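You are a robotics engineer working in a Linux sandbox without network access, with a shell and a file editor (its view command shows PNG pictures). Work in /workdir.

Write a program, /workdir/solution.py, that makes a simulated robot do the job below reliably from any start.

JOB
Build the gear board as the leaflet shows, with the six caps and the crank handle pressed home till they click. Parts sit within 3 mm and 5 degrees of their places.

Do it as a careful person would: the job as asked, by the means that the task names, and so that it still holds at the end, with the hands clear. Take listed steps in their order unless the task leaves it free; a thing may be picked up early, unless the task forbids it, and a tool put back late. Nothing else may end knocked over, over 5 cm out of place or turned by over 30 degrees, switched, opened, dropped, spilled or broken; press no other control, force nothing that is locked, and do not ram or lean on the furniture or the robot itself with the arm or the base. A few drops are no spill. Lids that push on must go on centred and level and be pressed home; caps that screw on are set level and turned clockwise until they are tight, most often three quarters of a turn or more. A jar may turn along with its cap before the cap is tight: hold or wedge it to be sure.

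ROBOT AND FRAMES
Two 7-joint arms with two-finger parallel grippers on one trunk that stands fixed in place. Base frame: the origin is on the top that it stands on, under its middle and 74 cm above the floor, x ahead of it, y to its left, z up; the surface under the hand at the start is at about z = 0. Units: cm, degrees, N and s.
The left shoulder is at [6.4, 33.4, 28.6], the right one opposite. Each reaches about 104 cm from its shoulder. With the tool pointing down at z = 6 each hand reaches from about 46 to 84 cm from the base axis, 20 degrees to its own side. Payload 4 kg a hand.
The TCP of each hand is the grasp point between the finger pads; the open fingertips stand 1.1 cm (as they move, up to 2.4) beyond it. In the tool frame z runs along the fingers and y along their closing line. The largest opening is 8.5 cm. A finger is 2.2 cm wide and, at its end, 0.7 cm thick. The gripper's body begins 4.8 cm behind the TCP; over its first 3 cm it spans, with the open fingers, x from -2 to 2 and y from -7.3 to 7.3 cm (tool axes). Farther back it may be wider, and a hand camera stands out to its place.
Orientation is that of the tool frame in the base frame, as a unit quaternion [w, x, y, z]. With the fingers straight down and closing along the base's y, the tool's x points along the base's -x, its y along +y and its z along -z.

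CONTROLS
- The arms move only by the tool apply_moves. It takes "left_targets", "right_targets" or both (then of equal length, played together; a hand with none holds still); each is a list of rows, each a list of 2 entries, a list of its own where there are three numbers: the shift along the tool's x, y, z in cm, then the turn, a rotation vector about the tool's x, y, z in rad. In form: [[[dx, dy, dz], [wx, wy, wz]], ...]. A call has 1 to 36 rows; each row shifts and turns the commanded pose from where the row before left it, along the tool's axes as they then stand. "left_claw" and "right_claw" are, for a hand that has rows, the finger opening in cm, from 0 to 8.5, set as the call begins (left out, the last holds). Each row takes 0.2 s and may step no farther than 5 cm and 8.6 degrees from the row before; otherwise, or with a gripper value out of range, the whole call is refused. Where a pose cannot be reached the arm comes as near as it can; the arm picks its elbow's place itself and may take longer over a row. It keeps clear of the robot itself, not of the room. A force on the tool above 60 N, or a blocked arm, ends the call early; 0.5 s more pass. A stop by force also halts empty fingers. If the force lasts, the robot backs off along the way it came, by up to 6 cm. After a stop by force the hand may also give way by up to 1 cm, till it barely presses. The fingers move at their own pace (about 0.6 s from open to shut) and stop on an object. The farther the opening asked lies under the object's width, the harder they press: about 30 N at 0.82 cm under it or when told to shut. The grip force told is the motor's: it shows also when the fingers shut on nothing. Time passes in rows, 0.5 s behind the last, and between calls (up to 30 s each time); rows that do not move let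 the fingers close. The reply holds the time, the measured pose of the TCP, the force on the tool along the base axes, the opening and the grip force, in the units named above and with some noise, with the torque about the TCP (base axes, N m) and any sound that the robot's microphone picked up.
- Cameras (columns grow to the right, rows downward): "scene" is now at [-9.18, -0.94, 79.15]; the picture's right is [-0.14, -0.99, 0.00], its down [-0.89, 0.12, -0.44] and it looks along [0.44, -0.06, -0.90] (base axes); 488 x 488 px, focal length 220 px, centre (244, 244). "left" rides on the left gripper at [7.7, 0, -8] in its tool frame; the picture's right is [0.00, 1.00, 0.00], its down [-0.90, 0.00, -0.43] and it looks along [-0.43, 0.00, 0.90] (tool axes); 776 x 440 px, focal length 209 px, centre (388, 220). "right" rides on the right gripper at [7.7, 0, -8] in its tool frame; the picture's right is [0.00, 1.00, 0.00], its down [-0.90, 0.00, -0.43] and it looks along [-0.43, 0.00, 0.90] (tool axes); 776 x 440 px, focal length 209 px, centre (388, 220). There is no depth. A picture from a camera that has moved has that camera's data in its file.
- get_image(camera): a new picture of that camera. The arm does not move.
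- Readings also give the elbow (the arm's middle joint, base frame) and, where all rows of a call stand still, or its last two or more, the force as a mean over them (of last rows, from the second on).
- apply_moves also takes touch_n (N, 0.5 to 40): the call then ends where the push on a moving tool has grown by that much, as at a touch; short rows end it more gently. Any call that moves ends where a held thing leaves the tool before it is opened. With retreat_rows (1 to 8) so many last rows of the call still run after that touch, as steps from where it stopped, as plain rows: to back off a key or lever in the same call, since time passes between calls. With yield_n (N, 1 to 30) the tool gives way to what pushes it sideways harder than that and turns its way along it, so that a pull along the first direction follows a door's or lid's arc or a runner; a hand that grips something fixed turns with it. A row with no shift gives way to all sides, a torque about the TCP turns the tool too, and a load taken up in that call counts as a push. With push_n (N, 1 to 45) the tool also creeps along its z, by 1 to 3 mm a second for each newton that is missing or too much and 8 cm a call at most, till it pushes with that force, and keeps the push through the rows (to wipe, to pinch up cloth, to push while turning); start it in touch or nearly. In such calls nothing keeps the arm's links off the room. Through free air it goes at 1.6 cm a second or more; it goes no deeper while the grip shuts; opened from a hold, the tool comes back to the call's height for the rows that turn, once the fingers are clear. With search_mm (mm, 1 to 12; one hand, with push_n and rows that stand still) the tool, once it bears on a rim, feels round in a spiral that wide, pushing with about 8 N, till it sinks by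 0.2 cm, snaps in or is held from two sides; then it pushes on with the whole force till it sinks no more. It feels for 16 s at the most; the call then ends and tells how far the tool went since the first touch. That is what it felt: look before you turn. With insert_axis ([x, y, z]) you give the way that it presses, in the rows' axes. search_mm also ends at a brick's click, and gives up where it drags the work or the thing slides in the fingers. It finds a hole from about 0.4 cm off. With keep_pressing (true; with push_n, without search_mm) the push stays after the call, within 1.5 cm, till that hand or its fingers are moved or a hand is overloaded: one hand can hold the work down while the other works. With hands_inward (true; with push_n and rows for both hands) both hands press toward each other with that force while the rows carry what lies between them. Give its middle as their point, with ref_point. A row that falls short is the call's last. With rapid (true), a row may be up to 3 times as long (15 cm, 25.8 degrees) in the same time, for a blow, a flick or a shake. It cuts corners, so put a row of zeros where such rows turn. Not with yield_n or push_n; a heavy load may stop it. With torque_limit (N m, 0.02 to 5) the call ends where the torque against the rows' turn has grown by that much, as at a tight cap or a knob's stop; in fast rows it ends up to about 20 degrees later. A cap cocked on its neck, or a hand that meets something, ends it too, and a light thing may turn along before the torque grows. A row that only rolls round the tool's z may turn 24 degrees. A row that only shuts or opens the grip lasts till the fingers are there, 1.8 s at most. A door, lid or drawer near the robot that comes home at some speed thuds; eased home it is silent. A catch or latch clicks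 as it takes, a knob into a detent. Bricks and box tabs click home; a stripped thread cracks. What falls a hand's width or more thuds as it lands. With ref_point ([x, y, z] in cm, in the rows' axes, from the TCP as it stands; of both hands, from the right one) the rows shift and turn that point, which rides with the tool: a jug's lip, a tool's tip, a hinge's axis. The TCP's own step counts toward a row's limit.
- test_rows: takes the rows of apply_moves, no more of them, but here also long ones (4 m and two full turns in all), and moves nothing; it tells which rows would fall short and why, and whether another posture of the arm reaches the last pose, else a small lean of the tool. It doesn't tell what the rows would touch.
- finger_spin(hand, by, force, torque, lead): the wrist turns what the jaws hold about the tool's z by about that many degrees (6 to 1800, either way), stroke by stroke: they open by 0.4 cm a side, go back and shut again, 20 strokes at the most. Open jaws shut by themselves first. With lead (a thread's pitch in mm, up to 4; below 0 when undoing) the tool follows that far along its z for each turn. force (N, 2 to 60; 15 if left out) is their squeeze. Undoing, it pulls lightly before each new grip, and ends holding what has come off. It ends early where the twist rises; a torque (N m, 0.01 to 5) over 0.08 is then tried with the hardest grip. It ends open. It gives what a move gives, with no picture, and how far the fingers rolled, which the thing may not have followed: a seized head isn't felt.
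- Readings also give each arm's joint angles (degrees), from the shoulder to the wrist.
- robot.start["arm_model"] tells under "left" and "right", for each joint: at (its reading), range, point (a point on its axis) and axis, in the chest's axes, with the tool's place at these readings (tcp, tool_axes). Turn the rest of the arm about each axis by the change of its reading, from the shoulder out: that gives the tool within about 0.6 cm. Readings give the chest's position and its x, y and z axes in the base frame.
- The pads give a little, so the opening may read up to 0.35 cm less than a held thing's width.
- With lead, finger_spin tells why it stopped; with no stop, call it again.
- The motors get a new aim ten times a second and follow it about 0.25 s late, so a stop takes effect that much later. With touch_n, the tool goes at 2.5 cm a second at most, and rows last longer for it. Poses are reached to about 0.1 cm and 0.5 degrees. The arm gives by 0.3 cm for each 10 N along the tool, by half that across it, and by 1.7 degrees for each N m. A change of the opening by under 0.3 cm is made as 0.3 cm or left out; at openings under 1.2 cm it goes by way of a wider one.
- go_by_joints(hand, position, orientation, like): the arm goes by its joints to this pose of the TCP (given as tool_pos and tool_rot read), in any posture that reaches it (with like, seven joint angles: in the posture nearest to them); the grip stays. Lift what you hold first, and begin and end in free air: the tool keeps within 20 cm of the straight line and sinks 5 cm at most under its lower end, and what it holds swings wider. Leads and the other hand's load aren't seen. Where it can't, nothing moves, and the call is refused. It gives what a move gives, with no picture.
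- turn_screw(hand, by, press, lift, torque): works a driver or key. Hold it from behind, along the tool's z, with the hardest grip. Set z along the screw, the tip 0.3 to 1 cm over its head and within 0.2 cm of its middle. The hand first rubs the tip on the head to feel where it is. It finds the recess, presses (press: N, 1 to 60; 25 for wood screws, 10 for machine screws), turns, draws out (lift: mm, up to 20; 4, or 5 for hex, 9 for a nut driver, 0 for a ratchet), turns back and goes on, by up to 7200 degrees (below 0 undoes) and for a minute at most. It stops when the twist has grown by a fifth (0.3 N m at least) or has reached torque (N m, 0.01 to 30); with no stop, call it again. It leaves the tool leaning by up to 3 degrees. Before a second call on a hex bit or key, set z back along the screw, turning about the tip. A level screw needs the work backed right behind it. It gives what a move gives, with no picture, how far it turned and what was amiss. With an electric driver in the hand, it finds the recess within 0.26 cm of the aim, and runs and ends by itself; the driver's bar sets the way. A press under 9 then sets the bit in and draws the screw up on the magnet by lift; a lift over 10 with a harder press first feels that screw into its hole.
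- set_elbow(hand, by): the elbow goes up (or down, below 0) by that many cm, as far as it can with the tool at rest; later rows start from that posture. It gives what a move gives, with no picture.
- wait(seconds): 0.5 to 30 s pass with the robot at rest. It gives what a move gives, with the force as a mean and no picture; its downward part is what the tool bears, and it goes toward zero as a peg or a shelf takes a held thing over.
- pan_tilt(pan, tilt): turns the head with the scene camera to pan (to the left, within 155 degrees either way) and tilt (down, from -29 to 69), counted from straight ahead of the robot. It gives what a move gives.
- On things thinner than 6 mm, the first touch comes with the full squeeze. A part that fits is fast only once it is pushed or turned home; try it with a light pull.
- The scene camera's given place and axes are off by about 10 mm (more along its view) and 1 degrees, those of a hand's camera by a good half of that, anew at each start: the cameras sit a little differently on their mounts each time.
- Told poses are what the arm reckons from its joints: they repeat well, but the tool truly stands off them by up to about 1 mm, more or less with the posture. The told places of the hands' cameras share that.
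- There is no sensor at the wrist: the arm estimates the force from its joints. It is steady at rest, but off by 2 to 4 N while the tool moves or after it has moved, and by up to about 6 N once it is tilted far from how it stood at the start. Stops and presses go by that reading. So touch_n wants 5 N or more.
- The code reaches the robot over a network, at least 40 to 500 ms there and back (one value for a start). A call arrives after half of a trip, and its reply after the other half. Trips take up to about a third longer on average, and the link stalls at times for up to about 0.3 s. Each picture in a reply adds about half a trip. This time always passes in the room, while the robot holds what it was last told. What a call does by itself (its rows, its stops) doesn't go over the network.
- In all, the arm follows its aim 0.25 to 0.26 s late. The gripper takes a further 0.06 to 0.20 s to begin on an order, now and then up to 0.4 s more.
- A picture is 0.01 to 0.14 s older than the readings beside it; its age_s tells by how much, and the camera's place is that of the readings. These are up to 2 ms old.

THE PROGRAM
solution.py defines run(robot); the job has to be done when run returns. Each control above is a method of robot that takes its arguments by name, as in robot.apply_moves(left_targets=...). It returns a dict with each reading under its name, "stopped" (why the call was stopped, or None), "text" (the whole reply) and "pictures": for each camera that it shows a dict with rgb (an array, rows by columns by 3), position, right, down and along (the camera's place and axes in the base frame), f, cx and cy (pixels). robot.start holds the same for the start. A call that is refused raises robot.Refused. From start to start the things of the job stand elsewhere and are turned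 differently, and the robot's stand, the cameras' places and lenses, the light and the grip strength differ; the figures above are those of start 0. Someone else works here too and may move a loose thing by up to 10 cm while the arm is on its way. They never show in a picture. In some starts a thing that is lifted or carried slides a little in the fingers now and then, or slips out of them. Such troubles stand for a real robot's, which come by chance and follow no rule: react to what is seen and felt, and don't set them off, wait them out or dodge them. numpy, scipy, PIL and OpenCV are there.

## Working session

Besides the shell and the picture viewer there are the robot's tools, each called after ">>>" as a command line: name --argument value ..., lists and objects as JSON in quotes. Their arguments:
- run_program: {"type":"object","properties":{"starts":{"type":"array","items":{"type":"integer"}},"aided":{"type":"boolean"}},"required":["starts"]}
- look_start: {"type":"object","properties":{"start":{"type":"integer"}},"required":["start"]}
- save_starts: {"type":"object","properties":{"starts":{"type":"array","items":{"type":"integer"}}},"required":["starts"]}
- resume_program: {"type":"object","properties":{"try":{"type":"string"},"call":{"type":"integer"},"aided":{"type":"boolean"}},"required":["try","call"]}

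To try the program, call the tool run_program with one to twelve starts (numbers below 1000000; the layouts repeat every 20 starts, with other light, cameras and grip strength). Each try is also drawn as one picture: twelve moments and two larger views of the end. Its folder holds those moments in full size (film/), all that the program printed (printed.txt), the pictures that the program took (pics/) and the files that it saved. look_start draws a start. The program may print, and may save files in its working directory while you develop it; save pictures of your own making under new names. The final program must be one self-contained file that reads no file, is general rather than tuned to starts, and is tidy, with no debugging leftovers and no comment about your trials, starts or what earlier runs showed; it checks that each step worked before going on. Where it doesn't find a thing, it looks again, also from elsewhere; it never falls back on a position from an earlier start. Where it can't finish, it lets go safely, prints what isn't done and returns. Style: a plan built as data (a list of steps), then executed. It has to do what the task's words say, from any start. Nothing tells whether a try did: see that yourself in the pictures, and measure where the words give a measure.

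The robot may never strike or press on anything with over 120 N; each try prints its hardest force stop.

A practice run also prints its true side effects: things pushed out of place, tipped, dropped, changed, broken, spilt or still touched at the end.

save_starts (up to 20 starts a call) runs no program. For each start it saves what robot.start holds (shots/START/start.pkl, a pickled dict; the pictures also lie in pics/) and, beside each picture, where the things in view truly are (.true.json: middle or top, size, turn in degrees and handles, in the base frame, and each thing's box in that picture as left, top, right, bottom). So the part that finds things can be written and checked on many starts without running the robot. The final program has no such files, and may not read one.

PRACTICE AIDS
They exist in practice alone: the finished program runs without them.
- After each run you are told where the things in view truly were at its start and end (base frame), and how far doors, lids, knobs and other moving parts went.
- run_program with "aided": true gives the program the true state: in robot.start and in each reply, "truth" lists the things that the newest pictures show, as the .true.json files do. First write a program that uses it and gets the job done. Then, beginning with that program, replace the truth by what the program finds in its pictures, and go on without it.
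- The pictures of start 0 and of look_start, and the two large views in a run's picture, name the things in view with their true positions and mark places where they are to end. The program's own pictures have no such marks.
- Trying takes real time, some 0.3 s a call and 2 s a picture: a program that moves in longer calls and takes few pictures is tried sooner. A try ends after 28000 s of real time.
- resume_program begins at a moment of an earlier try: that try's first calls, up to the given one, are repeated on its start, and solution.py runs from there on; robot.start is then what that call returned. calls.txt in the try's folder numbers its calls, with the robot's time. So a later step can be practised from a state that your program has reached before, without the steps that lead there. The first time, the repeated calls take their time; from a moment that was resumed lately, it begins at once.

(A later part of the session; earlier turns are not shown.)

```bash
    def travel(self, goal, claw=None):
        """Swings round the shoulder to a pose, starting and ending gently."""
        start, end = self.stance(self.pose), self.stance(goal)
        change = end - start
        distance = length(place_of(goal) - place_of(self.pose))
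        swing = length(change[4:]) + max(abs(change[3] + change[1]), abs(change[3]))
        count = int(max(distance / 2.0, swing / 5.0)) + 2
        shares = np.arange(1, count) / count
        poses = [self.pose_at(start + change * share ** 2 * (3 - 2 * share)) for share in shares]
        self.send(poses + [goal, goal], claw=claw)
        if length(place_of(goal) - place_of(self.pose)) > 1.5:
            raise Setback(f"the {self.name} hand fell short of its goal")

    def grip(self, opening):
        self.send([self.pose] * 3, claw=opening)

    def overhead(self, spot, height, spin=None, tilt=None):
        """The pose, within reach, that puts the camera `height` above a spot on the table."""
        now = self.stance(self.pose)
        spin = (35 if now[3] < 180 else 325) if spin is None else spin
        pose = attitude(bearing(spot - self.shoulder) + spin, tilt or 0.0)
        pose = shift(*[*spot[:2], height] - place_of(pose @ self.mount)) @ pose
        stance = self.stance(pose)
        stance[2] = max(stance[2], SAFE_HEIGHT - self.shoulder[2])
        stance[3] = np.clip(stance[3], 20, 340)
        return self.pose_at(stance)

    def look(self):
        reply = self.robot.get_image(camera=self.name)
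        self.listen(reply)
        view = View(reply["pictures"][self.name])
        view.tool, view.opening = self.pose, self.opening
        return self.frame(view)

    def frame(self, view, margin=1):
        """Gives a picture of this hand its camera pose and masks the gripper in it."""
        view.pose = view.tool @ self.mount
        view.clear[:] = 1
        for box in finger_boxes(view.opening):
            view.hide(carry(view.tool, list(itertools.product(*box))), margin)
        return view


E
sed -i 's/^import itertools$/import itertools\nimport re/' src/a_head.py
cat > src/e_find.py <<'E'
# ---------------------------------------------------------------- finding things

GRID = 0.25     # cm to a cell in the maps of the table


def table_map(view, colour, middle, half, height):
    """A colour's likeness as seen from straight above, for things at the given height."""
    steps = np.arange(-half, half, GRID)
    cells = np.dstack([*np.meshgrid(middle[0] + steps, middle[1] + steps, indexing="ij"),
                       np.full((len(steps), len(steps)), height)])
    pixels = view.project(cells)
    clear = sample(view.clear, pixels)
    return cells, sample(view.likeness(colour), pixels) * clear, clear


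def find_board(view):
    """The pose of the wooden rectangle that has the board's size, or None."""
    cells, wood, _ = table_map(view, "wood", (35, 0), 70, BOARD_TOP)
    found = []
    for level in (0.85, 0.7, 0.55, 0.4):
        mask = cv2.morphologyEx(np.uint8(wood > level), cv2.MORPH_OPEN, np.ones((5, 5)))
        for contour in cv2.findContours(mask, cv2.RETR_EXTERNAL, cv2.CHAIN_APPROX_SIMPLE)[0]:
            points = np.float32(cells[contour[:, 0, 1], contour[:, 0, 0], :2])
            middle, size, yaw = cv2.minAreaRect(points)
            error = length(np.sort(size) / (2 * BOARD_HALF) - 1)
            if error < 0.16 and cv2.contourArea(cv2.convexHull(points)) > 0.85 * np.prod(size):
                found.append((error, *middle, wrap(yaw + 90 * (size[0] > size[1]), 180)))
    if not found:
        return None
    _, x, y, yaw = min(found)
    return shift(x, y) @ turn(z=yaw)


def find_spots(view, part, floor):
    """Places under the camera where the part's colour stands out at its size, best first."""
    eye = place_of(view.pose)
    cells, like, clear = table_map(view, part.colour, eye, eye[2], floor + part.waist)
    reach = int((part.radius + 1.0) / GRID)
    distance = GRID * np.hypot(*np.mgrid[-reach:reach + 1, -reach:reach + 1])
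    inside = distance < 0.75 * part.radius
    around = (distance > part.radius + 0.3) & (distance < part.radius + 1.0)

    def mean(zone):
        seen = cv2.filter2D(clear, -1, zone / zone.sum())
        return cv2.filter2D(like, -1, zone / zone.sum()) / np.maximum(seen, 0.3), seen

    (within, seen), (without, _) = mean(inside), mean(around)
    contrast = (within - without) * (seen > 0.6)
    peaks = (contrast == cv2.dilate(contrast, np.ones((reach, reach))))
    peaks &= contrast > (0.04 if part is CAP else 0.2)
    return cells[peaks][np.argsort(-contrast[peaks])] - part.waist * UP


def face_crank_hole(view, pose):
    """Turns the blue gear's pose by whole teeth till its x points at the crank hole."""
    teeth = np.arange(16) * 22.5
    spots = polar(CRANK_ARM, teeth)[:, None] + polar(0.2, np.arange(0, 360, 45))
    pixels = view.project(carry(pose, np.dstack([spots, np.full(spots.shape[:2], 0.9)])))
    tone = np.log(sample(view.rgb, pixels) + 8)
    odd = length(tone - np.median(tone, axis=(0, 1))).mean(1) * sample(view.clear, pixels).min(1)
    odd -= (np.roll(odd, 2) + np.roll(odd, -2)) / 2
    return pose @ turn(z=teeth[odd.argmax()])


def fit_part(views, part, guess, shifts=(0.5, 0.5, 0.1), lean=0.3, reaches=(6, 3, 2)):
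    """The best fit of a part near `guess`, however its teeth stand."""
    spins = np.arange(3) * 120 / part.teeth if part.teeth else [0]
    spread = [*shifts, lean, lean, 10 if part.teeth else 0.01]
    best = max((fit(views, part.model[:1], guess @ turn(z=spin), spread, reaches,
                    axes=guess @ shift(z=part.waist)) for spin in spins), key=lambda f: f.match)
    if part.period == 360:
        best.pose = face_crank_hole(views[0], best.pose)
    return best


def is_clear(found):
    return found.match > 0.6 and found.support >= 14


E
cat > src/f_job.py <<'E'
# ---------------------------------------------------------------- the job

CARRY_HEIGHT = 7.6          # of a held part's underside: above the pegs and caps
CLOSE_LOOK, WIDE_LOOK = 20.0, 32.0      # heights of the camera
FLOORS = (TRAY_FLOOR, 0.0, BOARD_TOP)
TRIES = 6
# Views of the empty board that show where a camera sits: (place along it, height, spin, tilt).
CALIBRATION_VIEWS = [(0, 32, 35, 0), (8, 22, 35, 22), (-8, 20, 60, 0), (0, 22, 120, -10),
                     (8, 20, 170, 0), (-7, 23, 200, 20), (0, 25, 110, 22)]
# Where to look for parts, from the board's middle: beside it first, then all around.
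TRAY_SPOTS = [(0, 30), (0, -30)]
OTHER_SPOTS = [(-8, 0), (-10, 22), (-10, -22), (5, 45), (5, -45), (-10, 45), (-10, -45)]
# Shifts along and across the fingers to try, in turn, where a part does not go on.
TRIAL_SHIFTS = [(0, 0), (0, 0), (0.12, 0), (-0.12, 0), (0, 0.12), (0, -0.12), (0.25, 0), (-0.25, 0)]
PRESS_FORCES = (8, 14, 20, 26, 32, 37, 40)


@dataclass(eq=False)
class Loose:
    part: Part
    pose: np.ndarray


@dataclass
class Transfer:
    """A way to move a part: the hand, the tool's pose in the part's frame, and the part's goal."""
    cost: float
    hand: Hand
    grasp: np.ndarray
    goal: np.ndarray


def grasp_pose(part, spin, tilt):
    """The tool's pose in a part's frame, with the fingers tilted about their closing line."""
    sine, cosine = np.sin(np.radians(tilt)), np.cos(np.radians(tilt))
    tip = shift(-0.55 * np.clip(3 * sine, -1, 1) * cosine, 0, part.grip + 1.1 * abs(sine))
    return turn(z=spin) @ tip @ attitude(0, tilt) @ shift(z=-FINGERTIP)


def nearest_turn(part, seat, pose):
    """The seat, turned about its axis as near to `pose` as the part's symmetry allows."""
    apart = bearing((inverse(seat) @ pose)[:3, 0])
    return seat @ turn(z=apart - wrap(apart, part.period) if part.period else apart)


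class Job:
    def __init__(self, robot, plan):
        self.robot = robot
        self.places = list(dict.fromkeys(place for _, place in plan))
        self.hands = [Hand(robot, "left"), Hand(robot, "right")]
        self.hand = self.hands[0]       # the one at work
        self.board = self.desk = None   # the board's pose, now and as it was set before the leaflet
        self.loose = []
        self.source = self.held = None  # the part in the hand: where it lay, its pose in the tool

    # ------------------------------------------------------------ getting ready

    def prepare(self):
        for hand in self.hands:
            stance = hand.stance(hand.pose)
            x, y, z = place_of(hand.pose)
            goal = shift(min(x, 38), y, max(z, 27)) @ attitude(stance[1] + stance[3])
            hand.travel(hand.pose_at(hand.stance(goal)), claw=4.5)
        self.board = self.desk = self.search_board()
        for hand in self.hands[::-1]:
            self.stand_aside(hand)
        for hand in self.hands:
            self.calibrate(hand)
        self.desk = self.board
        for spot in TRAY_SPOTS[::-1]:
            self.survey(carry(self.desk, [*spot, 0]))

    def search_board(self):
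        """The board's rough pose, from the head's camera or else from a hand's."""
        pan, tilt = self.robot.start["head pan, tilt"]
        for turned in (0, 30, -30):
            if turned:
                self.robot.pan_tilt(pan=pan + turned, tilt=tilt)
            board = find_board(View(self.robot.get_image(camera="scene")["pictures"]["scene"]))
            if board is not None:
                return board
        for hand in self.hands:
            board = find_board(hand.look())
            if board is not None:
                return board
        raise Setback("the board is not to be seen")

    def calibrate(self, hand):
        """Finds how the hand's camera sits, and the table's height, from views of the board."""
        for _ in range(3):
            self.engage(hand, place_of(self.board))
            views = []
            for along, height, spin, tilt in CALIBRATION_VIEWS:
                hand.travel(hand.overhead(carry(self.board, [0, along, 0]), height, spin, tilt))
                views.append(hand.look())
            mount, board = hand.mount, self.board
            self.adjust_camera(hand, views, [BOARD], 25, (40, 20, 10, 4, 2))
            self.board = max((self.board @ turn(z=way) for way in (0, 180)), key=lambda pose: sum(
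                fit([view], self.board_model(), pose, [0.2] * 6, (3,)).support for view in views))
            if self.adjust_camera(hand, views, self.board_model(), 2, (3, 2)) > 0.55:
                hand.table, self.board[2, 3] = self.board[2, 3], 0.0
                hand.pose = shift(z=-hand.table) @ hand.pose
                return
            hand.mount, self.board = mount, board
            self.stand_aside(hand)
            self.board = self.search_board()
        raise Setback(f"the {hand.name} camera does not show the board clearly")

    def adjust_camera(self, hand, views, model, margin, reaches):
        """Fits the camera's mount and the board to all views. Returns the share that agrees."""
        edges = [fit([hand.frame(view, margin)], model, self.board, [2, 2, 1, 1, 1, 2], reaches).edges[0]
                 for view in views]

        def poses(values):
            return hand.mount @ offset(values[:6]), self.board @ shift(*values[6:9]) @ turn(z=values[9])

        def misses(values):
            mount, board = poses(values)
            return np.concatenate([e.misses(board, e.view.tool @ mount) for e in edges])

        values = np.zeros(10)
        for tolerance in (40, 10, 3, 1.5):
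            values, _ = adjust(misses, values, [1] * 6 + [3, 3, 0.2, 3], tolerance)
        agreeing = (np.abs(misses(values)) < 1.2).sum() / sum(e.expected for e in edges)
        hand.mount, self.board = poses(values)
        for view in views:
            hand.frame(view)
        return agreeing

    # ------------------------------------------------------------ keeping clear

    def stand_aside(self, hand, *spots):
        """Takes a hand out to its own side, well away from the board and the given spots."""
        x, y, _ = place_of(self.desk)
        out = max([hand.side * y + 38] + [hand.side * spot[1] + 32 for spot in spots])
        if hand.side * hand.pose[1, 3] < out - 2 or hand.pose[2, 3] < 20:
            hand.rise()
            stance = hand.stance(shift(x + 3, hand.side * out, 24) @ DOWN)
            stance[3] = np.clip(hand.stance(hand.pose)[3], 35, 325)
            hand.travel(hand.pose_at(stance), claw=4.5)

    def engage(self, hand, *spots):
        """Makes `hand` the one at work and gets the other out of its way."""
        self.stand_aside(next(other for other in self.hands if other is not hand), *spots)
        self.hand = hand
        hand.rise()

    def obstacles(self, without):
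        """What stands in a hand's way, as upright cylinders of x, y, radius and top."""
        things = [(item.part, item.pose) for item in self.loose if item not in without]
        things += [(place.part, self.board @ place.seat) for place in self.places
                   if place.filled and place not in without]
        cylinders = [(0, 0, 5, 90)] + [(*hand.shoulder[:2], 7, 40) for hand in self.hands]
        for part, pose in things:
            for low, high, radius in ((0, 1.0, part.radius), (0, part.height, part.width / 2)):
                ends = carry(pose, [(0, 0, low), (0, 0, high)])
                cylinders.append((*ends.mean(0)[:2], radius + length(ends[1, :2] - ends[0, :2]) / 2,
                                  ends[:, 2].max() + radius * np.sin(np.radians(lean_of(pose)))))
        cylinders += [(*place_of(self.board @ place.seat)[:2], 0.5, PEG_TOP) for place in self.places
                      if place.part.teeth and place not in without]
        return np.array(cylinders)

    def strain(self, hand, pose, points, cylinders):
        """The cost of a tool pose by how near it is to the arm's limits and to other things."""
        spans = np.array([hand.span(pose), hand.span(shift(z=8) @ pose)])
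        spin = hand.stance(pose)[3]
        if spans.min() < SPAN[0] or spans.max() > SPAN[1] or not 18 < spin < 342:
            return np.inf
        points = carry(pose, points)
        apart = np.hypot(points[:, :1] - cylinders[:, 0], points[:, 1:2] - cylinders[:, 1])
        on_board, on_desk = carry(inverse(self.board), points), carry(inverse(self.desk), points)
        leaflet = LEAFLET_FOOT + points[:, 2] / np.tan(np.radians(LEAFLET_SLOPE)) - on_desk[:, 0]
        room = min(np.maximum(apart - cylinders[:, 2], points[:, 2:] - cylinders[:, 3]).min(),
                   (np.abs(on_board) - [*BOARD_HALF, BOARD_TOP - 0.5]).max(1).min(),
                   np.maximum(leaflet - 1, np.abs(on_desk[:, 1]) - LEAFLET_HALF_WIDTH).min())
        if room < 0.15 or points[:, 2].min() < 0.05:
            return np.inf
        return (3 * max(0, 0.9 - room) + 0.1 * max(0, 32 - spans.min())
                + 0.1 * max(0, spans.max() - 62) + 0.03 * max(0, abs(spin - 180) - 145)
                + 0.001 * spin)

    def plan_transfer(self, item, place, tilts=(15, 10, 20, 5, 25, 0, 30, -10)):
        """The easiest way to take a part from where it lies to its place."""
        part, seat = item.part, self.board @ place.seat
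        per_period = max(1, round(part.period / 12))
        spins = np.arange(0, 359.9, part.period / per_period or 12)
        at_source, at_seat = hand_points(part.width + 2), hand_points(part.width + 1)
        around = self.obstacles([item, place] + [other for other in self.places if part is CAP
                                                 and length(place_of(other.seat - place.seat)[:2]) < 1])
        ways = []
        for hand, tilt in itertools.product(self.hands, tilts):
            grasps = [grasp_pose(part, spin, tilt) for spin in spins]
            take = np.array([self.strain(hand, item.pose @ g, at_source, around) for g in grasps])
            if np.isfinite(take).any():
                put = np.array([self.strain(hand, seat @ g, at_seat, around) for g in grasps])
                costs = take[:, None] + put + 0.02 * abs(tilt - tilts[0]) + 0.1 * (hand is not self.hand)
                costs[np.subtract.outer(*[np.arange(len(spins))] * 2) % per_period != 0] = np.inf
                first, last = np.unravel_index(costs.argmin(), costs.shape)
                ways.append(Transfer(costs[first, last], hand, grasps[first],
                                     seat @ turn(z=spins[last] - spins[first])))
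        best = min(ways, key=lambda way: way.cost, default=None)
        if best is None or not np.isfinite(best.cost):
            raise Setback(f"neither hand can take the {part.name} to its place")
        return best

    # ------------------------------------------------------------ looking

    def look_at(self, spot, height, spin=None, tilt=None):
        self.hand.rise()
        self.hand.travel(self.hand.overhead(spot, height, spin, tilt))
        return self.hand.look()

    def engage_nearest(self, spot):
        self.engage(min(self.hands, key=lambda hand: length(spot - hand.shoulder)), spot)

    def on_leaflet(self, view, spot):
        """Whether the line of sight to a spot ends on the leaflet, which pictures all the parts."""
        sheet = inverse(self.desk @ shift(LEAFLET_FOOT) @ turn(y=90 - LEAFLET_SLOPE))
        eye, end = carry(sheet, [place_of(view.pose), spot])
        if eye[0] * end[0] > 0:
            return False
        _, across, up = eye + (end - eye) * eye[0] / (eye[0] - end[0])
        return abs(across) < LEAFLET_HALF_WIDTH and up < 32

    def wanted(self):
        return list(dict.fromkeys(place.part for place in self.places if not place.filled))

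    def survey(self, spot, height=WIDE_LOOK):
        """Looks down on a spot and notes the parts that lie around it."""
        self.engage_nearest(spot)
        view = self.look_at(spot, height)
        eye = place_of(view.pose)
        seats = [place_of(self.board @ place.seat) for place in self.places]
        for part in self.wanted():
            seen = []
            for point in find_spots(view, part, TRAY_FLOOR)[:12 if part is CAP else 3]:
                if self.on_leaflet(view, point) or length((point - eye)[:2]) > 0.8 * height:
                    continue
                found = fit_part([view], part, shift(*point), reaches=(4, 3, 2))
                on_board = (np.abs(carry(inverse(self.board), point)[:2]) < BOARD_HALF + 3).all()
                if is_clear(found) and not on_board:
                    seen.append(found)
            if part is not CAP:
                seen = sorted(seen, key=lambda found: -found.match)[:1]
            for found in seen:
                self.loose = [item for item in self.loose if item.part is not part or part is CAP
                              and length(place_of(item.pose - found.pose)) > 1.5]
                self.loose.append(Loose(part, found.pose))

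    def find_loose(self, part):
        """A loose part of this kind. Where none is known, looks all over the table for one."""
        for spot in TRAY_SPOTS + OTHER_SPOTS + [None]:
            known = [item for item in self.loose if item.part is part]
            if known:
                return min(known, key=lambda item: length(place_of(item.pose - self.board)))
            if spot is not None:
                self.survey(carry(self.desk, [*spot, 0]))
        raise Setback(f"no {part.name} is to be found")

    def board_model(self):
        """The board's outline and, for each peg, its washer, its end or its cap."""
        model = [BOARD]
        for wheel, cap in zip(self.places[:6], self.places[6:]):
            if cap.filled:
                model.append(lathe("white", CAP_PROFILE, cap.seat))
            elif wheel.filled:
                model.append(lathe("wood", [(-0.1, 0.5), (0.7, 0.5), (0.8, 0.4)], cap.seat))
            else:
                model.append(lathe("white", [(-0.05, 1.02), (0, 1.02)], wheel.seat))
        return model

    def sight_board(self, view):
        """The board's pose as this picture shows it, with the arm's own small errors in it."""
        for reaches in ((5, 3, 2), (30, 15, 6, 3, 2)):
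            found = fit([view], self.board_model(), self.board, [1, 1, 0.08, 0.15, 0.15, 1], reaches)
            if found.match > 0.45 and found.doubt[:2].max() < 0.1:
                self.board = shift(*place_of(found.pose)[:2]) @ turn(z=bearing(found.pose[:3, 0]))
                return found.pose
        raise Setback("the board is not where it was")

    def sight_held(self, view):
        """The pose of the held part in the tool's frame; it may have slid in the fingers."""
        part, pose = self.source.part, view.tool @ self.held
        axes = pose @ turn(z=bearing((inverse(pose) @ view.tool)[:3, 1]) - 90) @ shift(z=part.grip + 0.5)
        spread = [0.3, 0.1, 0.12, 0.7, 2.0, 5 if part.teeth else 0.01]
        fits = []
        for slid in (0, 0.25, -0.25, 0.5, -0.5):
            guess = axes @ shift(slid) @ inverse(axes) @ pose
            fits.append(fit([view], part.model, guess, spread, (4, 3, 2), axes @ shift(slid)))
            if fits[-1].match > 0.7:
                break
        best = max(fits, key=lambda found: found.match)
        if best.match < 0.4:
            raise Setback(f"the {part.name} does not sit well in the fingers")
        view.hide(carry(best.pose, part.model[0].rings.reshape(-1, 3)), 2)
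        return inverse(view.tool) @ best.pose

    def sight_placed(self, place, view):
        """The pose of a place's part in the board's frame, or None if it is not on its seat."""
        board = self.sight_board(view)
        found = fit_part([view], place.part, board @ place.seat, shifts=(0.15, 0.15, 0.4))
        pose = inverse(board) @ found.pose
        off = place_of(pose - place.seat)
        return pose if is_clear(found) and length(off[:2]) < 0.25 and abs(off[2]) < 0.45 else None

    # ------------------------------------------------------------ handling

    def take(self, item, place):
        """Grips a part, after a close look and one more just above it. Returns its goal."""
        part = item.part
        way = self.plan_transfer(item, place)
        hand = way.hand
        self.engage(hand, place_of(item.pose), place_of(way.goal))
        _, _, _, spin, tilt, _ = hand.stance(item.pose @ way.grasp)
        views = [self.look_at(place_of(item.pose), CLOSE_LOOK, spin, tilt)]
        self.confirm(item, views)
        way = self.plan_transfer(item, place)
        self.engage(way.hand, place_of(item.pose), place_of(way.goal))
        if way.hand is not hand:
            hand, views = way.hand, []
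        tool = item.pose @ way.grasp
        hand.travel(shift(z=max(SAFE_HEIGHT - tool[2, 3], 5)) @ tool, claw=part.width + 2)
        if hand.slide(shift(z=part.height - part.grip + 0.6) @ tool, step=0.5, touch=10):
            raise Setback(f"something is in the way to the {part.name}")
        before = item.pose
        self.confirm(item, views + [hand.look()])
        item.pose = nearest_turn(part, item.pose, before)
        if hand.slide(item.pose @ way.grasp, step=0.25, touch=8):
            raise Setback(f"something is in the way to the {part.name}")
        hand.grip(0)
        if abs(hand.opening - part.width) > 0.3:
            raise Setback(f"the fingers missed the {part.name}")
        self.source, self.held = item, inverse(hand.pose) @ item.pose
        self.held[1, 3] = 0.0
        self.loose.remove(item)
        return way.goal

    def confirm(self, item, views):
        """Refits a loose part in fresh pictures; forgets it if it has gone."""
        found = fit_part(views, item.part, item.pose, reaches=(8, 4, 2, 2))
        if not is_clear(found):
            self.loose.remove(item)
            raise Setback(f"the {item.part.name} is no longer where it was")
        item.pose = shift(*place_of(found.pose)[:2], TRAY_FLOOR + 0.2 * (item.part is CRANK)) @ turn(
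            z=bearing(found.pose[:3, 0]))

    def lift(self):
        hand = self.hand
        hand.rise(hand.pose[2, 3] + CARRY_HEIGHT - (hand.pose @ self.held)[2, 3])
        if hand.opening < self.source.part.width - 0.4:
            raise Setback(f"the {self.source.part.name} has slipped out")

    def aim(self, place):
        """Looks at the held part over its place. Returns the tool's pose that seats it."""
        view = self.hand.look()
        self.held = self.sight_held(view)
        seat = self.sight_board(view) @ place.seat
        if place.part is CRANK:
            wheel = self.places[0]
            on_wheel = inverse(wheel.seat) @ place.seat
            found = fit([view], wheel.part.model[::2], seat @ inverse(on_wheel),
                        [0.1, 0.1, 0.05, 0.2, 0.2, 5])
            if not is_clear(found):
                raise Setback("the crank hole is not to be seen")
            seat = found.pose @ on_wheel
        return nearest_turn(place.part, seat, view.tool @ self.held) @ inverse(self.held)

    def insert(self, place, goal):
        """Lowers the held part onto its place, giving way to the side where it catches."""
        hand, part = self.hand, place.part
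        for above in (0.9, 0.55, 0.3):
            hand.slide(shift(z=part.depth + above) @ goal, step=0.3)
        free, way = place_of(goal), place_of(goal - hand.pose)
        for force in (5, 8, 9, 10):
            way[2] = goal[2, 3] - 0.45 - hand.pose[2, 3]
            hand.slide(shift(*way) @ hand.pose, step=0.12, touch=force)
            gap = hand.pose[2, 3] - goal[2, 3]
            if gap < 0.35:
                return True
            way = 1.5 * (place_of(hand.pose) - free)
            free += way
            if gap > part.depth - 0.3 and force > 5 and length(way[:2]) < 0.05:
                break
        return False

    def let_go(self):
        self.hand.grip(self.source.part.width + 1)
        self.source = self.held = None
        self.hand.rise()

    def put_on(self, place, goal):
        hand, part = self.hand, place.part
        self.lift()
        hand.travel(shift(z=CARRY_HEIGHT - goal[2, 3]) @ goal @ inverse(self.held))
        for trial in TRIAL_SHIFTS:
            hand.slide(shift(z=goal[2, 3] + part.depth + 1.4 - (hand.pose @ self.held)[2, 3]) @ hand.pose)
            tool = self.aim(place)
            tool = shift(*(tool[:3, :2] @ trial)[:2]) @ tool
            hand.sounds.clear()
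            if self.insert(place, tool):
                self.let_go()
                place.clicked = hand.sounds[-1:] in (["snap"], ["click"])
                return
        raise Setback(f"the {place.name} does not go on")

    def recover(self):
        """After a setback: sets down what is still held, and looks at the table afresh."""
        hand = self.hand
        spot = place_of(hand.pose)
        hand.grip(None)
        if self.source and hand.opening > self.source.part.width - 0.4:
            self.lift()
            tool = self.source.pose @ inverse(self.held)
            hand.travel(shift(z=CARRY_HEIGHT - self.source.pose[2, 3]) @ tool)
            hand.slide(shift(z=1.2) @ tool, touch=8)
            hand.slide(shift(z=-0.6) @ tool, step=0.12, touch=5)
            spot = place_of(tool)
            self.let_go()
        self.source = self.held = None
        hand.grip(max(hand.opening, 4.5))
        hand.rise()
        self.survey(spot)

    # ------------------------------------------------------------ the steps

    def check(self, place):
        """Looks down on a place. Returns its part's pose in the board's frame, or None."""
        _, _, _, spin, tilt, _ = self.hand.stance(self.hand.pose)
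        view = self.look_at(place_of(self.board @ place.seat), CLOSE_LOOK, spin, min(tilt, 15))
        place.filled = True
        place.pose = self.sight_placed(place, view)
        place.filled = place.pose is not None
        return place.pose

    def fit(self, place):
        self.put_on(place, self.take(self.find_loose(place.part), place))
        if self.check(place) is None:
            raise Setback(f"the {place.name} is not on its seat")

    def mesh(self, place):
        pass

    def press(self, place):
        """Presses a cap or the crank handle with shut fingertips, ever harder till it clicks."""
        if place.clicked:
            return
        top = self.board @ shift(*place_of(place.pose)[:2], place.seat[2, 3] + place.part.height)
        points, around = hand_points(0), self.obstacles([place])
        ways = [(self.strain(hand, tool, points, around) + 0.1 * (hand is not self.hand), hand, tool)
                for hand in self.hands for spin in range(0, 360, 15)
                for tool in [top @ attitude(spin) @ shift(z=-FINGERTIP)]]
        cost, hand, tool = min(ways, key=lambda way: way[0])
        if not np.isfinite(cost):
            raise Setback(f"neither hand reaches the {place.name}")
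        self.engage(hand, place_of(top))
        hand.travel(shift(z=max(SAFE_HEIGHT - tool[2, 3], 1.5)) @ tool, claw=0)
        hand.slide(shift(z=0.6) @ tool, step=0.5)
        hand.slide(shift(z=0.4) @ tool)
        hand.sounds.clear()
        for force in PRESS_FORCES:
            hand.slide(shift(z=-2.3) @ hand.pose, step=0.07, touch=force)
            if hand.sounds:
                break
        hand.rise()
        hand.grip(4.5)
        place.clicked = hand.sounds[-1:] in (["snap"], ["click"])
        if not place.clicked:
            raise Setback(f"the {place.name} has not clicked")

    def inspect(self, place):
        pass

    def perform(self, action, place):
        for tries_left in reversed(range(TRIES)):
            try:
                return getattr(self, action)(place)
            except Setback as setback:
                print(f"{action} {place.name}: {setback}")
                self.recover()
                if not tries_left:
                    raise

    def withdraw(self):
        if self.desk is not None:
            for hand in self.hands:
                self.stand_aside(hand)


def run(robot):
    plan = make_plan()
    job = Job(robot, plan)
    done = 0
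    try:
        job.prepare()
        for action, place in plan:
            job.perform(action, place)
            done += 1
        print("The gear board is built.")
    except (Setback, robot.Refused) as why:
        print(f"Stopped: {why}")
        print("Not done:", ", ".join(f"{action} {place.name}" for action, place in plan[done:]))
    job.withdraw()
E
cat > dev/hooks.py <<'E'


# ================= development hooks =================
import pickle as _pk, time as _tm, traceback as _tb
np.set_printoptions(precision=2, suppress=True, linewidth=200)
_S = dict(t=0, truth=[], log=[], n=0)
class _Rob:
    def __init__(s, r): s._r = r; s.start = r.start; s.Refused = r.Refused; _S['log'].append(('start', {}, _strip(r.start)))
    def __getattr__(s, n):
        def call(**kw):
            r = getattr(s._r, n)(**kw); _S['n'] += 1; _S['log'].append((n, kw, _strip(r))); _S['t'] = r.get('time_s', _S['t']); _S['r'] = r
            if r.get('truth'): _S['truth'] = r['truth']
            ex = [l for l in r['text'].split('\n') if any(w in l for w in ('heard', 'reach', 'leant', 'blocked', 'passed'))]
            if ex: _p('   !', [e[:150] for e in ex])
            return r
        return call
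def _strip(r):
    r = dict(r); r['pictures'] = {k: {a: b for a, b in v.items() if a != 'rgb'} for k, v in r.get('pictures', {}).items()}; return r
def _p(*a): print(f"[{_S['n']} {_S['t']:.0f}]", *a)
def _rv(T): return Rotation.from_matrix(T[:3, :3]).as_rotvec(degrees=True)
def _true(part, pose):
    n = 'peg cap' if part is CAP else part.name; c = carry(pose, [0, 0, part.height / 2]); ts = [t for t in _S['truth'] if t['name'] == n]
    if not ts: return ''
    t = min(ts, key=lambda t: length(t['centre'] - c)); return f"err {c - t['centre']} {wrap(bearing(pose[:3,0]) - t['yaw'], part.period) if part.period else 0:.1f} tilt {t['tilt']}"
def _wrap(cls, name):
    def deco(f):
        old = getattr(cls, name); setattr(cls, name, lambda s, *a, **k: f(old, s, *a, **k))
    return deco
_fit0 = fit
def fit(*a, **k): f = _fit0(*a, **k); _S['fit'] = f; return f
@_wrap(Job, 'adjust_camera')
def _(old, s, h, *a):
    r = old(s, h, *a)
    if a[2] < 9: _p('calib', h.name, round(r, 2), h.mount[:3, 3], s.board[:3, 3], round(bearing(s.board[:3, 0]), 2))
    return r
@_wrap(Job, 'survey')
def _(old, s, *a, **k):
    old(s, *a, **k); _p('survey', a[0][:2], [f"{i.part.name[:3]} {i.pose[0,3]:.0f},{i.pose[1,3]:.0f},{i.pose[2,3]:.1f},{lean_of(i.pose):.0f}" for i in s.loose])
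@_wrap(Job, 'take')
def _(old, s, item, place):
    g = old(s, item, place); h = s.hand; _p('TOOK', place.name, h.name, h.stance(h.pose).round(), '->', h.stance(g @ inverse(s.held)).round(), h.opening, _true(item.part, item.pose)); return g
@_wrap(Job, 'sight_held')
def _(old, s, v):
    h0 = s.held; h = old(s, v); d = (v.tool @ h) @ inverse(v.tool @ h0); _S['hm'] = f"held {h[:3,3] - h0[:3,3]} rot {_rv(shift() @ inverse(v.tool) @ d @ v.tool).round(1)} m {_S['fit'].match:.2f}"; return h
@_wrap(Job, 'aim')
def _(old, s, place):
    b0 = s.board; g = old(s, place); f = _S['fit']; _p('  aim', _S['hm'], f"board m {f.match:.2f} n {f.support} d {(s.board - b0)[:2,3]} z {f.pose[2,3]:.2f}", _true(place.part, s.hand.pose @ s.held)); return g
@_wrap(Hand, 'slide')
def _(old, s, goal, step=1.5, touch=None):
    r = old(s, goal, step, touch); _S.setdefault('sl', []).append((touch, r, s.pose, _S['r'][s.name + '_ft_force'])); return r
@_wrap(Job, 'insert')
def _(old, s, place, goal):
    _S['sl'] = []
    try: return old(s, place, goal)
    finally: _p('  insert', ' '.join(f"{t or ''}{'' if r or not t else 'x'}{(p - goal)[:3,3]}".replace(' ', ',').replace(',,', ',') for t, r, p, F in _S['sl'][2:]))
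@_wrap(Job, 'sight_placed')
def _(old, s, place, v):
    p = old(s, place, v)
    _p('  placed', place.name, None if p is None else f"{(p - place.seat)[:3,3]} {wrap(bearing((inverse(place.seat) @ p)[:3,0]), place.part.period) if place.part.period else 0:.1f} " + _true(place.part, s.board @ p), place.clicked); return p
@_wrap(Job, 'press')
def _(old, s, place):
    _S['sl'] = []
    try: return old(s, place)
    finally:
        if _S['sl']: _p('  press', s.hand.name, ' '.join(f"{t}{'' if r else 'x'}:{p[2,3] - FINGERTIP:.2f}" for t, r, p, F in _S['sl'] if t), place.clicked)
_run0 = run
def run(robot):
    t0 = _tm.process_time()
    try: _run0(_Rob(robot))
    except Exception: print(_tb.format_exc())
    finally: _pk.dump(_S['log'], open('log.pkl', 'wb')); _p('cpu', round(_tm.process_time() - t0))
E
cat > dev/build.sh <<'E'
#!/bin/sh
cd /workdir; cat src/[a-z]_*.py > dev/clean.py
if [ "$1" = clean ]; then cp dev/clean.py solution.py; else cat dev/clean.py dev/hooks.py > solution.py; fi
python3 -c "import ast;ast.parse(open('solution.py').read())" && wc -l solution.py
E
chmod +x dev/build.sh; dev/build.sh
cat > dev/t1.py <<'E'
import sys; sys.path.insert(0,'dev')
from data import *
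from clean import *
import json,time
np.set_printoptions(precision=2,suppress=True,linewidth=200)
for s in range(20):
    S=start(s); T=json.load(open(f'shots/{s}/pics/000_scene.true.json')); T=T if isinstance(T,list) else [v for v in T.values() if isinstance(v,list)][0]
    c=[t for t in T if t['name']=='gear board'][0]['centre']; row=[]
    for k in ('scene','left','right'):
        b=find_board(View(S['pictures'][k])); row.append(None if b is None else (b[:2,3]-c[:2],round(bearing(b[:3,0]),1)))
    print(s,*row)
E
python3 dev/t1.py
```

```text
1174 solution.py
0 (array([ 0.38, -1.47]), np.float64(0.0)) (array([ 0.25, -0.1 ]), np.float64(0.0)) None
1 (array([ 1.6 , -0.25]), np.float64(0.0)) (array([-0.15,  0.25]), np.float64(0.0)) (array([ 0.6 , -0.25]), np.float64(0.0))
2 (array([-1.13, -0.68]), np.float64(0.0)) None None
3 (array([1.1 , 0.62]), np.float64(0.0)) (array([ 0.6, -0.5]), np.float64(0.0)) (array([0.1, 0. ]), np.float64(0.0))
4 (array([ 0.25, -0.75]), np.float64(0.0)) (array([ 0.24, -0.79]), np.float64(-0.8)) (array([ 0.  , -1.12]), np.float64(0.0))
5 (array([-1.15, -1.72]), np.float64(0.0)) None (array([ 3.6 , -1.47]), np.float64(0.0))
6 (array([ 0.  , -0.22]), np.float64(0.0)) (array([ 2.12, -0.1 ]), np.float64(0.0)) None
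7 (array([-0.5 , -2.47]), np.float64(0.0)) None None
8 (array([ 1.5 , -0.12]), np.float64(0.0)) (array([0.5 , 0.12]), np.float64(0.0)) (array([ 2. , -0.5]), np.float64(0.0))
9 (array([ 0.37, -0.93]), np.float64(0.0)) None None
10 (array([-0.02,  1.25]), np.float64(0.0)) (array([ 0.1 , -0.25]), np.float64(0.0)) (array([-0.78, -0.62]), np.float64(0.0))
11 (array([-0.12,  0.07]), np.float64(0.0)) None (array([-0.62,  1.07]), np.float64(0.0))
12 (array([-1.88, -0.3 ]), np.float64(0.0)) (array([0.68, 1.13]), np.float64(-0.6)) (array([ 0.5, -0.3]), np.float64(0.0))
13 (array([-1.83, -0.01]), np.float64(-1.4)) (array([-0.27,  0.12]), np.float64(0.0)) None
14 (array([-1.12,  0.78]), np.float64(0.0)) (array([1.5 , 0.53]), np.float64(0.0)) (array([0.62, 0.65]), np.float64(0.0))
15 (array([-0.91, -0.66]), np.float64(0.7)) (array([ 0.25, -0.35]), np.float64(0.0)) (array([-0.5 , -0.48]), np.float64(0.0))
16 (array([-1.5 ,  3.32]), np.float64(0.0)) None (array([ 0.88, -1.05]), np.float64(0.0))
17 (array([-3.36, -0.51]), np.float64(-1.2)) (array([ 1. , -0.1]), np.float64(0.0)) None
18 (array([-0.63, -0.05]), np.float64(0.0)) None None
19 (array([0.87, 1.07]), np.float64(0.0)) (array([ 1.5, -0.8]), np.float64(0.0)) (array([-0.62,  0.2 ]), np.float64(0.0))
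```

```bash
cd /workdir && ls && wc -l src/*.py dev/hooks.py && cat dev/build.sh && cat src/a_head.py src/b_vision.py
```

```text
dev
pics
runs
shots
solution.py
src
start0
   67 src/a_head.py
  192 src/b_vision.py
  111 src/c_kit.py
  152 src/d_hand.py
   79 src/e_find.py
  502 src/f_job.py
   71 dev/hooks.py
 1174 total
#!/bin/sh
cd /workdir; cat src/[a-z]_*.py > dev/clean.py
if [ "$1" = clean ]; then cp dev/clean.py solution.py; else cat dev/clean.py dev/hooks.py > solution.py; fi
python3 -c "import ast;ast.parse(open('solution.py').read())" && wc -l solution.py
"""Builds the gear board: six gears onto their pegs, six caps, then the crank handle.

Units are cm, degrees, N and s. A pose is a 4 x 4 matrix, in the base frame unless said
otherwise. A part's own frame lies in the middle of its underside, with z along its axis.
"""
import itertools
import re
from dataclasses import dataclass, field

import cv2
import numpy as np
from scipy.spatial.transform import Rotation

UP = np.array([0.0, 0.0, 1.0])


# ---------------------------------------------------------------- poses

def shift(x=0.0, y=0.0, z=0.0):
    pose = np.eye(4)
    pose[:3, 3] = x, y, z
    return pose


def turn(x=0.0, y=0.0, z=0.0):
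    pose = np.eye(4)
    pose[:3, :3] = cv2.Rodrigues(np.radians([x, y, z]))[0]
    return pose


def offset(six):
    return shift(*six[:3]) @ turn(*six[3:])


def inverse(pose):
    return np.linalg.inv(pose)


def carry(pose, points):
    return np.asarray(points) @ pose[:3, :3].T + pose[:3, 3]


def place_of(pose):
    return pose[:3, 3].copy()


def bearing(vector):
    return np.degrees(np.arctan2(vector[1], vector[0]))


def lean_of(pose):
    return np.degrees(np.arccos(np.clip(pose[2, 2], -1, 1)))


def wrap(angle, period=360.0):
    return (angle + period / 2) % period - period / 2


def length(vector):
    return np.linalg.norm(vector, axis=-1)


def polar(radius, angle):
    angle = np.radians(angle)
    return np.stack([radius * np.cos(angle), radius * np.sin(angle)], axis=-1)


# ---------------------------------------------------------------- seeing

# Each material as a sector in log-chroma: its range of hue and its range of strength.
SECTORS = dict(blue=((225, 255), (0.6, 9)), purple=((280, 350), (0.4, 9)),
               green=((112, 165), (0.5, 9)), red=((15, 40), (0.65, 9)),
               orange=((52, 64), (0.95, 9)), yellow=((77, 90), (0.9, 9)),
               wood=((60, 85), (0.33, 0.65)))


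class View:
    """A picture with the camera's pose; `clear` marks the pixels that the gripper leaves free."""

    def __init__(self, picture, pose=None):
        self.rgb = cv2.GaussianBlur(np.asarray(picture["rgb"], np.float32)[..., :3], (0, 0), 0.6)
        self.focal = picture["f"]
        self.centre = np.array([picture["cx"], picture["cy"]]) - 0.5
        self.pose = pose
        if pose is None:
            self.pose = shift(*picture["position"])
            axes = np.array([picture["right"], picture["down"], picture["along"]]).T
            self.pose[:3, :3] = Rotation.from_matrix(axes).as_matrix()
        self.clear = np.ones(self.rgb.shape[:2], np.float32)
        self.maps = {}

    def project(self, points, pose=None):
        pose = self.pose if pose is None else pose
        local = (points - pose[:3, 3]) @ pose[:3, :3]
        return local[..., :2] / np.maximum(local[..., 2:], 0.5) * self.focal + self.centre

    def ray(self, pixel):
        return self.pose[:3, :3] @ np.append((pixel - self.centre) / self.focal, 1.0)

    def hide(self, points, margin):
        """Leaves out what lies behind the convex hull of the points."""
        hull = cv2.convexHull(np.int32(self.project(points).round()))
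        cv2.fillConvexPoly(self.clear, hull, 0)
        cv2.polylines(self.clear, [hull], True, 0, 2 * margin)

    def likeness(self, colour):
        """How much each pixel looks like the material, from 0 to 1."""
        if colour not in self.maps:
            red, green, blue = np.moveaxis(np.log(self.rgb + 8), 2, 0)
            chroma = np.dstack([red - green, (red + green) / 2 - blue])
            if colour == "white":
                light = (red + green + blue) / 3 - np.log(263)
                like = np.exp(0.7 * light - (length(chroma) / 0.33) ** 2)
            else:
                hues, strengths = SECTORS[colour]
                middle = np.mean(hues)
                hue = middle + wrap(np.degrees(np.arctan2(chroma[..., 1], chroma[..., 0])) - middle)
                way = polar(1, np.clip(hue, *hues))
                nearest = way * np.clip((chroma * way).sum(-1, keepdims=True), *strengths)
                like = np.exp(-(length(chroma - nearest) / 0.25) ** 1.5)
            self.maps[colour] = like.astype(np.float32)
        return self.maps[colour]


def sample(image, pixels, smooth=cv2.INTER_LINEAR):
    return cv2.remap(image, pixels.astype(np.float32), None, smooth)


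class Solid:
    """A body as a stack of closed rings, each given by its height and its outline in x and y.

    Its rim is sought where `colour` ends; `any_edge` is the weight of edges of any other kind.
    """

    def __init__(self, colour, sections, at=np.eye(4), any_edge=0.0):
        rings = [np.c_[outline, np.full(len(outline), z)] for z, outline in sections]
        stack = [rings[0] * UP, rings[0]]
        for low, high in zip(rings, rings[1:]):
            pieces = max(1, int(np.ceil((high[0, 2] - low[0, 2]) / 0.3)))
            stack += list(np.linspace(low, high, pieces + 1)[1:])
        self.colour, self.any_edge = colour, any_edge
        self.rings = a = carry(at, stack + [rings[-1] * UP])
        self.onward = b = np.roll(a, -1, axis=1)
        self.normals = np.cross(b[1:] - a[:-1], a[1:] - b[:-1])
        self.middles = (a[1:] + a[:-1] + b[1:] + b[:-1]) / 4

    def outline(self, view, pose):
        """Points of the silhouette that are in sight: own coordinates, pixels, outward normals."""
        camera = inverse(pose) @ view.pose
        front = ((camera[:3, 3] - self.middles) * self.normals).sum(-1) > 0
        round_, upward = front[1:] != front[:-1], front != np.roll(front, -1, axis=1)
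        starts = np.r_[self.rings[1:-1][round_], self.onward[:-1][upward]]
        ends = np.r_[self.onward[1:-1][round_], self.onward[1:][upward]]
        side = np.where(np.r_[front[1:][round_], front[upward]], 1.0, -1.0)
        points = (starts + ends) / 2
        pixels = view.project(points, camera)
        way = (view.project(ends, camera) - view.project(starts, camera)) * side[:, None]
        normals = np.c_[-way[:, 1], way[:, 0]] / (length(way)[:, None] + 1e-9)
        keep = length(way) > 0.7
        if keep.any():
            keep &= sample(view.clear, pixels[None])[0] > 0.99
        if keep.any():
            corner = pixels[keep].min(0) - 3
            body = np.zeros((2 * (pixels[keep].max(0) + 3 - corner)).astype(int)[::-1], np.uint8)
            for ring in view.project(self.rings[1:-1], camera):
                cv2.fillPoly(body, [np.int32((ring - corner) * 16)], 1, shift=3)
            keep &= sample(body, 2 * (pixels + normals - corner)[None], cv2.INTER_NEAREST)[0] == 0
        return points[keep], pixels[keep], normals[keep]


@dataclass
class Edges:
    """Model points matched to edges in one picture; `expected` counts those that were in sight."""
    view: View
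    points: np.ndarray
    pixels: np.ndarray
    normals: np.ndarray
    expected: int

    def misses(self, pose, camera=None):
        seen = self.view.project(carry(pose, self.points), camera)
        return ((seen - self.pixels) * self.normals).sum(1)


def find_edges(view, solids, pose, reach):
    """Looks up to `reach` pixels to either side of each silhouette for the real edge."""
    found, expected = [np.zeros((0, 7))], 0
    steps = np.arange(-reach - 1.5, reach + 1.51, 0.5)
    for solid in solids:
        points, pixels, normals = solid.outline(view, pose)
        if not len(points):
            continue
        expected += len(points)
        lines = pixels[:, None] + normals[:, None] * steps[:, None]
        clear = sample(view.clear, lines)
        like = sample(view.likeness(solid.colour), lines) if solid.colour else 0 * clear
        fall = np.maximum(like[:, :-6] - like[:, 6:], 0) + solid.any_edge
        fall *= clear[:, :-6] * clear[:, 6:]
        tone = np.sqrt(np.abs(sample(view.rgb, lines, cv2.INTER_CUBIC)))
        slope = length(tone[:, 4:-2] - tone[:, 2:-4])
        peak = (slope[:, 1:-1] >= slope[:, :-2]) & (slope[:, 1:-1] > slope[:, 2:])
        near = 1 - 0.5 * (steps[4:-4] / reach) ** 2
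        score = peak * fall[:, 1:-1] * slope[:, 1:-1] * near
        rows, best = np.arange(len(points)), score.argmax(1) + 1
        before, top, after = (slope[rows, best + k] for k in (-1, 0, 1))
        away = steps[best + 3] + 0.25 * (before - after) / np.minimum(before - 2 * top + after, -1e-6)
        good = (score.max(1) > 0) & (top > 0.3) & (fall[rows, best] > 0.12)
        found.append(np.c_[points, pixels + normals * away[:, None], normals][good])
    found = np.vstack(found)
    return Edges(view, found[:, :3], found[:, 3:5], found[:, 5:], expected)


def adjust(misses, start, spread, tolerance):
    """Robust least squares with the unknowns expected within `spread` of zero.

    Returns the unknowns and their covariance.
    """
    values, prior = np.array(start, float), np.diag(1 / np.square(spread))
    for _ in range(4):
        now = misses(values)
        slopes = np.array([misses(values + step) - now for step in 1e-4 * np.eye(len(values))]) / 1e-4
        weighted = slopes / (1 + (now / tolerance) ** 2) ** 2
        information = weighted @ slopes.T + prior
        values -= np.linalg.solve(information, weighted @ now + prior @ values)
    return values, np.linalg.inv(information)


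@dataclass
class Fit:
    pose: np.ndarray
    match: float        # share of the silhouette in sight that lies on an edge
    support: int        # number of such points
    doubt: np.ndarray   # standard deviations of the shift and turn
    edges: list


def fit(views, solids, guess, spread, reaches=(6, 3, 2), axes=None):
    """Moves a model from `guess` till its silhouette lies on the edges in the pictures.

    `spread` tells how far it may shift and turn along the axes of the pose `axes` (its own if
    left out).
    """
    axes = guess if axes is None else axes
    rest = inverse(axes) @ guess
    values = np.zeros(6)

    def misses(six):
        pose = axes @ offset(six) @ rest
        return np.concatenate([e.misses(pose) for e in edges])

    for reach in reaches:
        edges = [find_edges(view, solids, axes @ offset(values) @ rest, reach) for view in views]
        values, covariance = adjust(misses, values, spread, 0.7 * reach)
    support = int((np.abs(misses(values)) < 0.9).sum())
    expected = max(1, sum(e.expected for e in edges))
    return Fit(axes @ offset(values) @ rest, support / expected, support,
               np.sqrt(np.diag(covariance)), edges)
```

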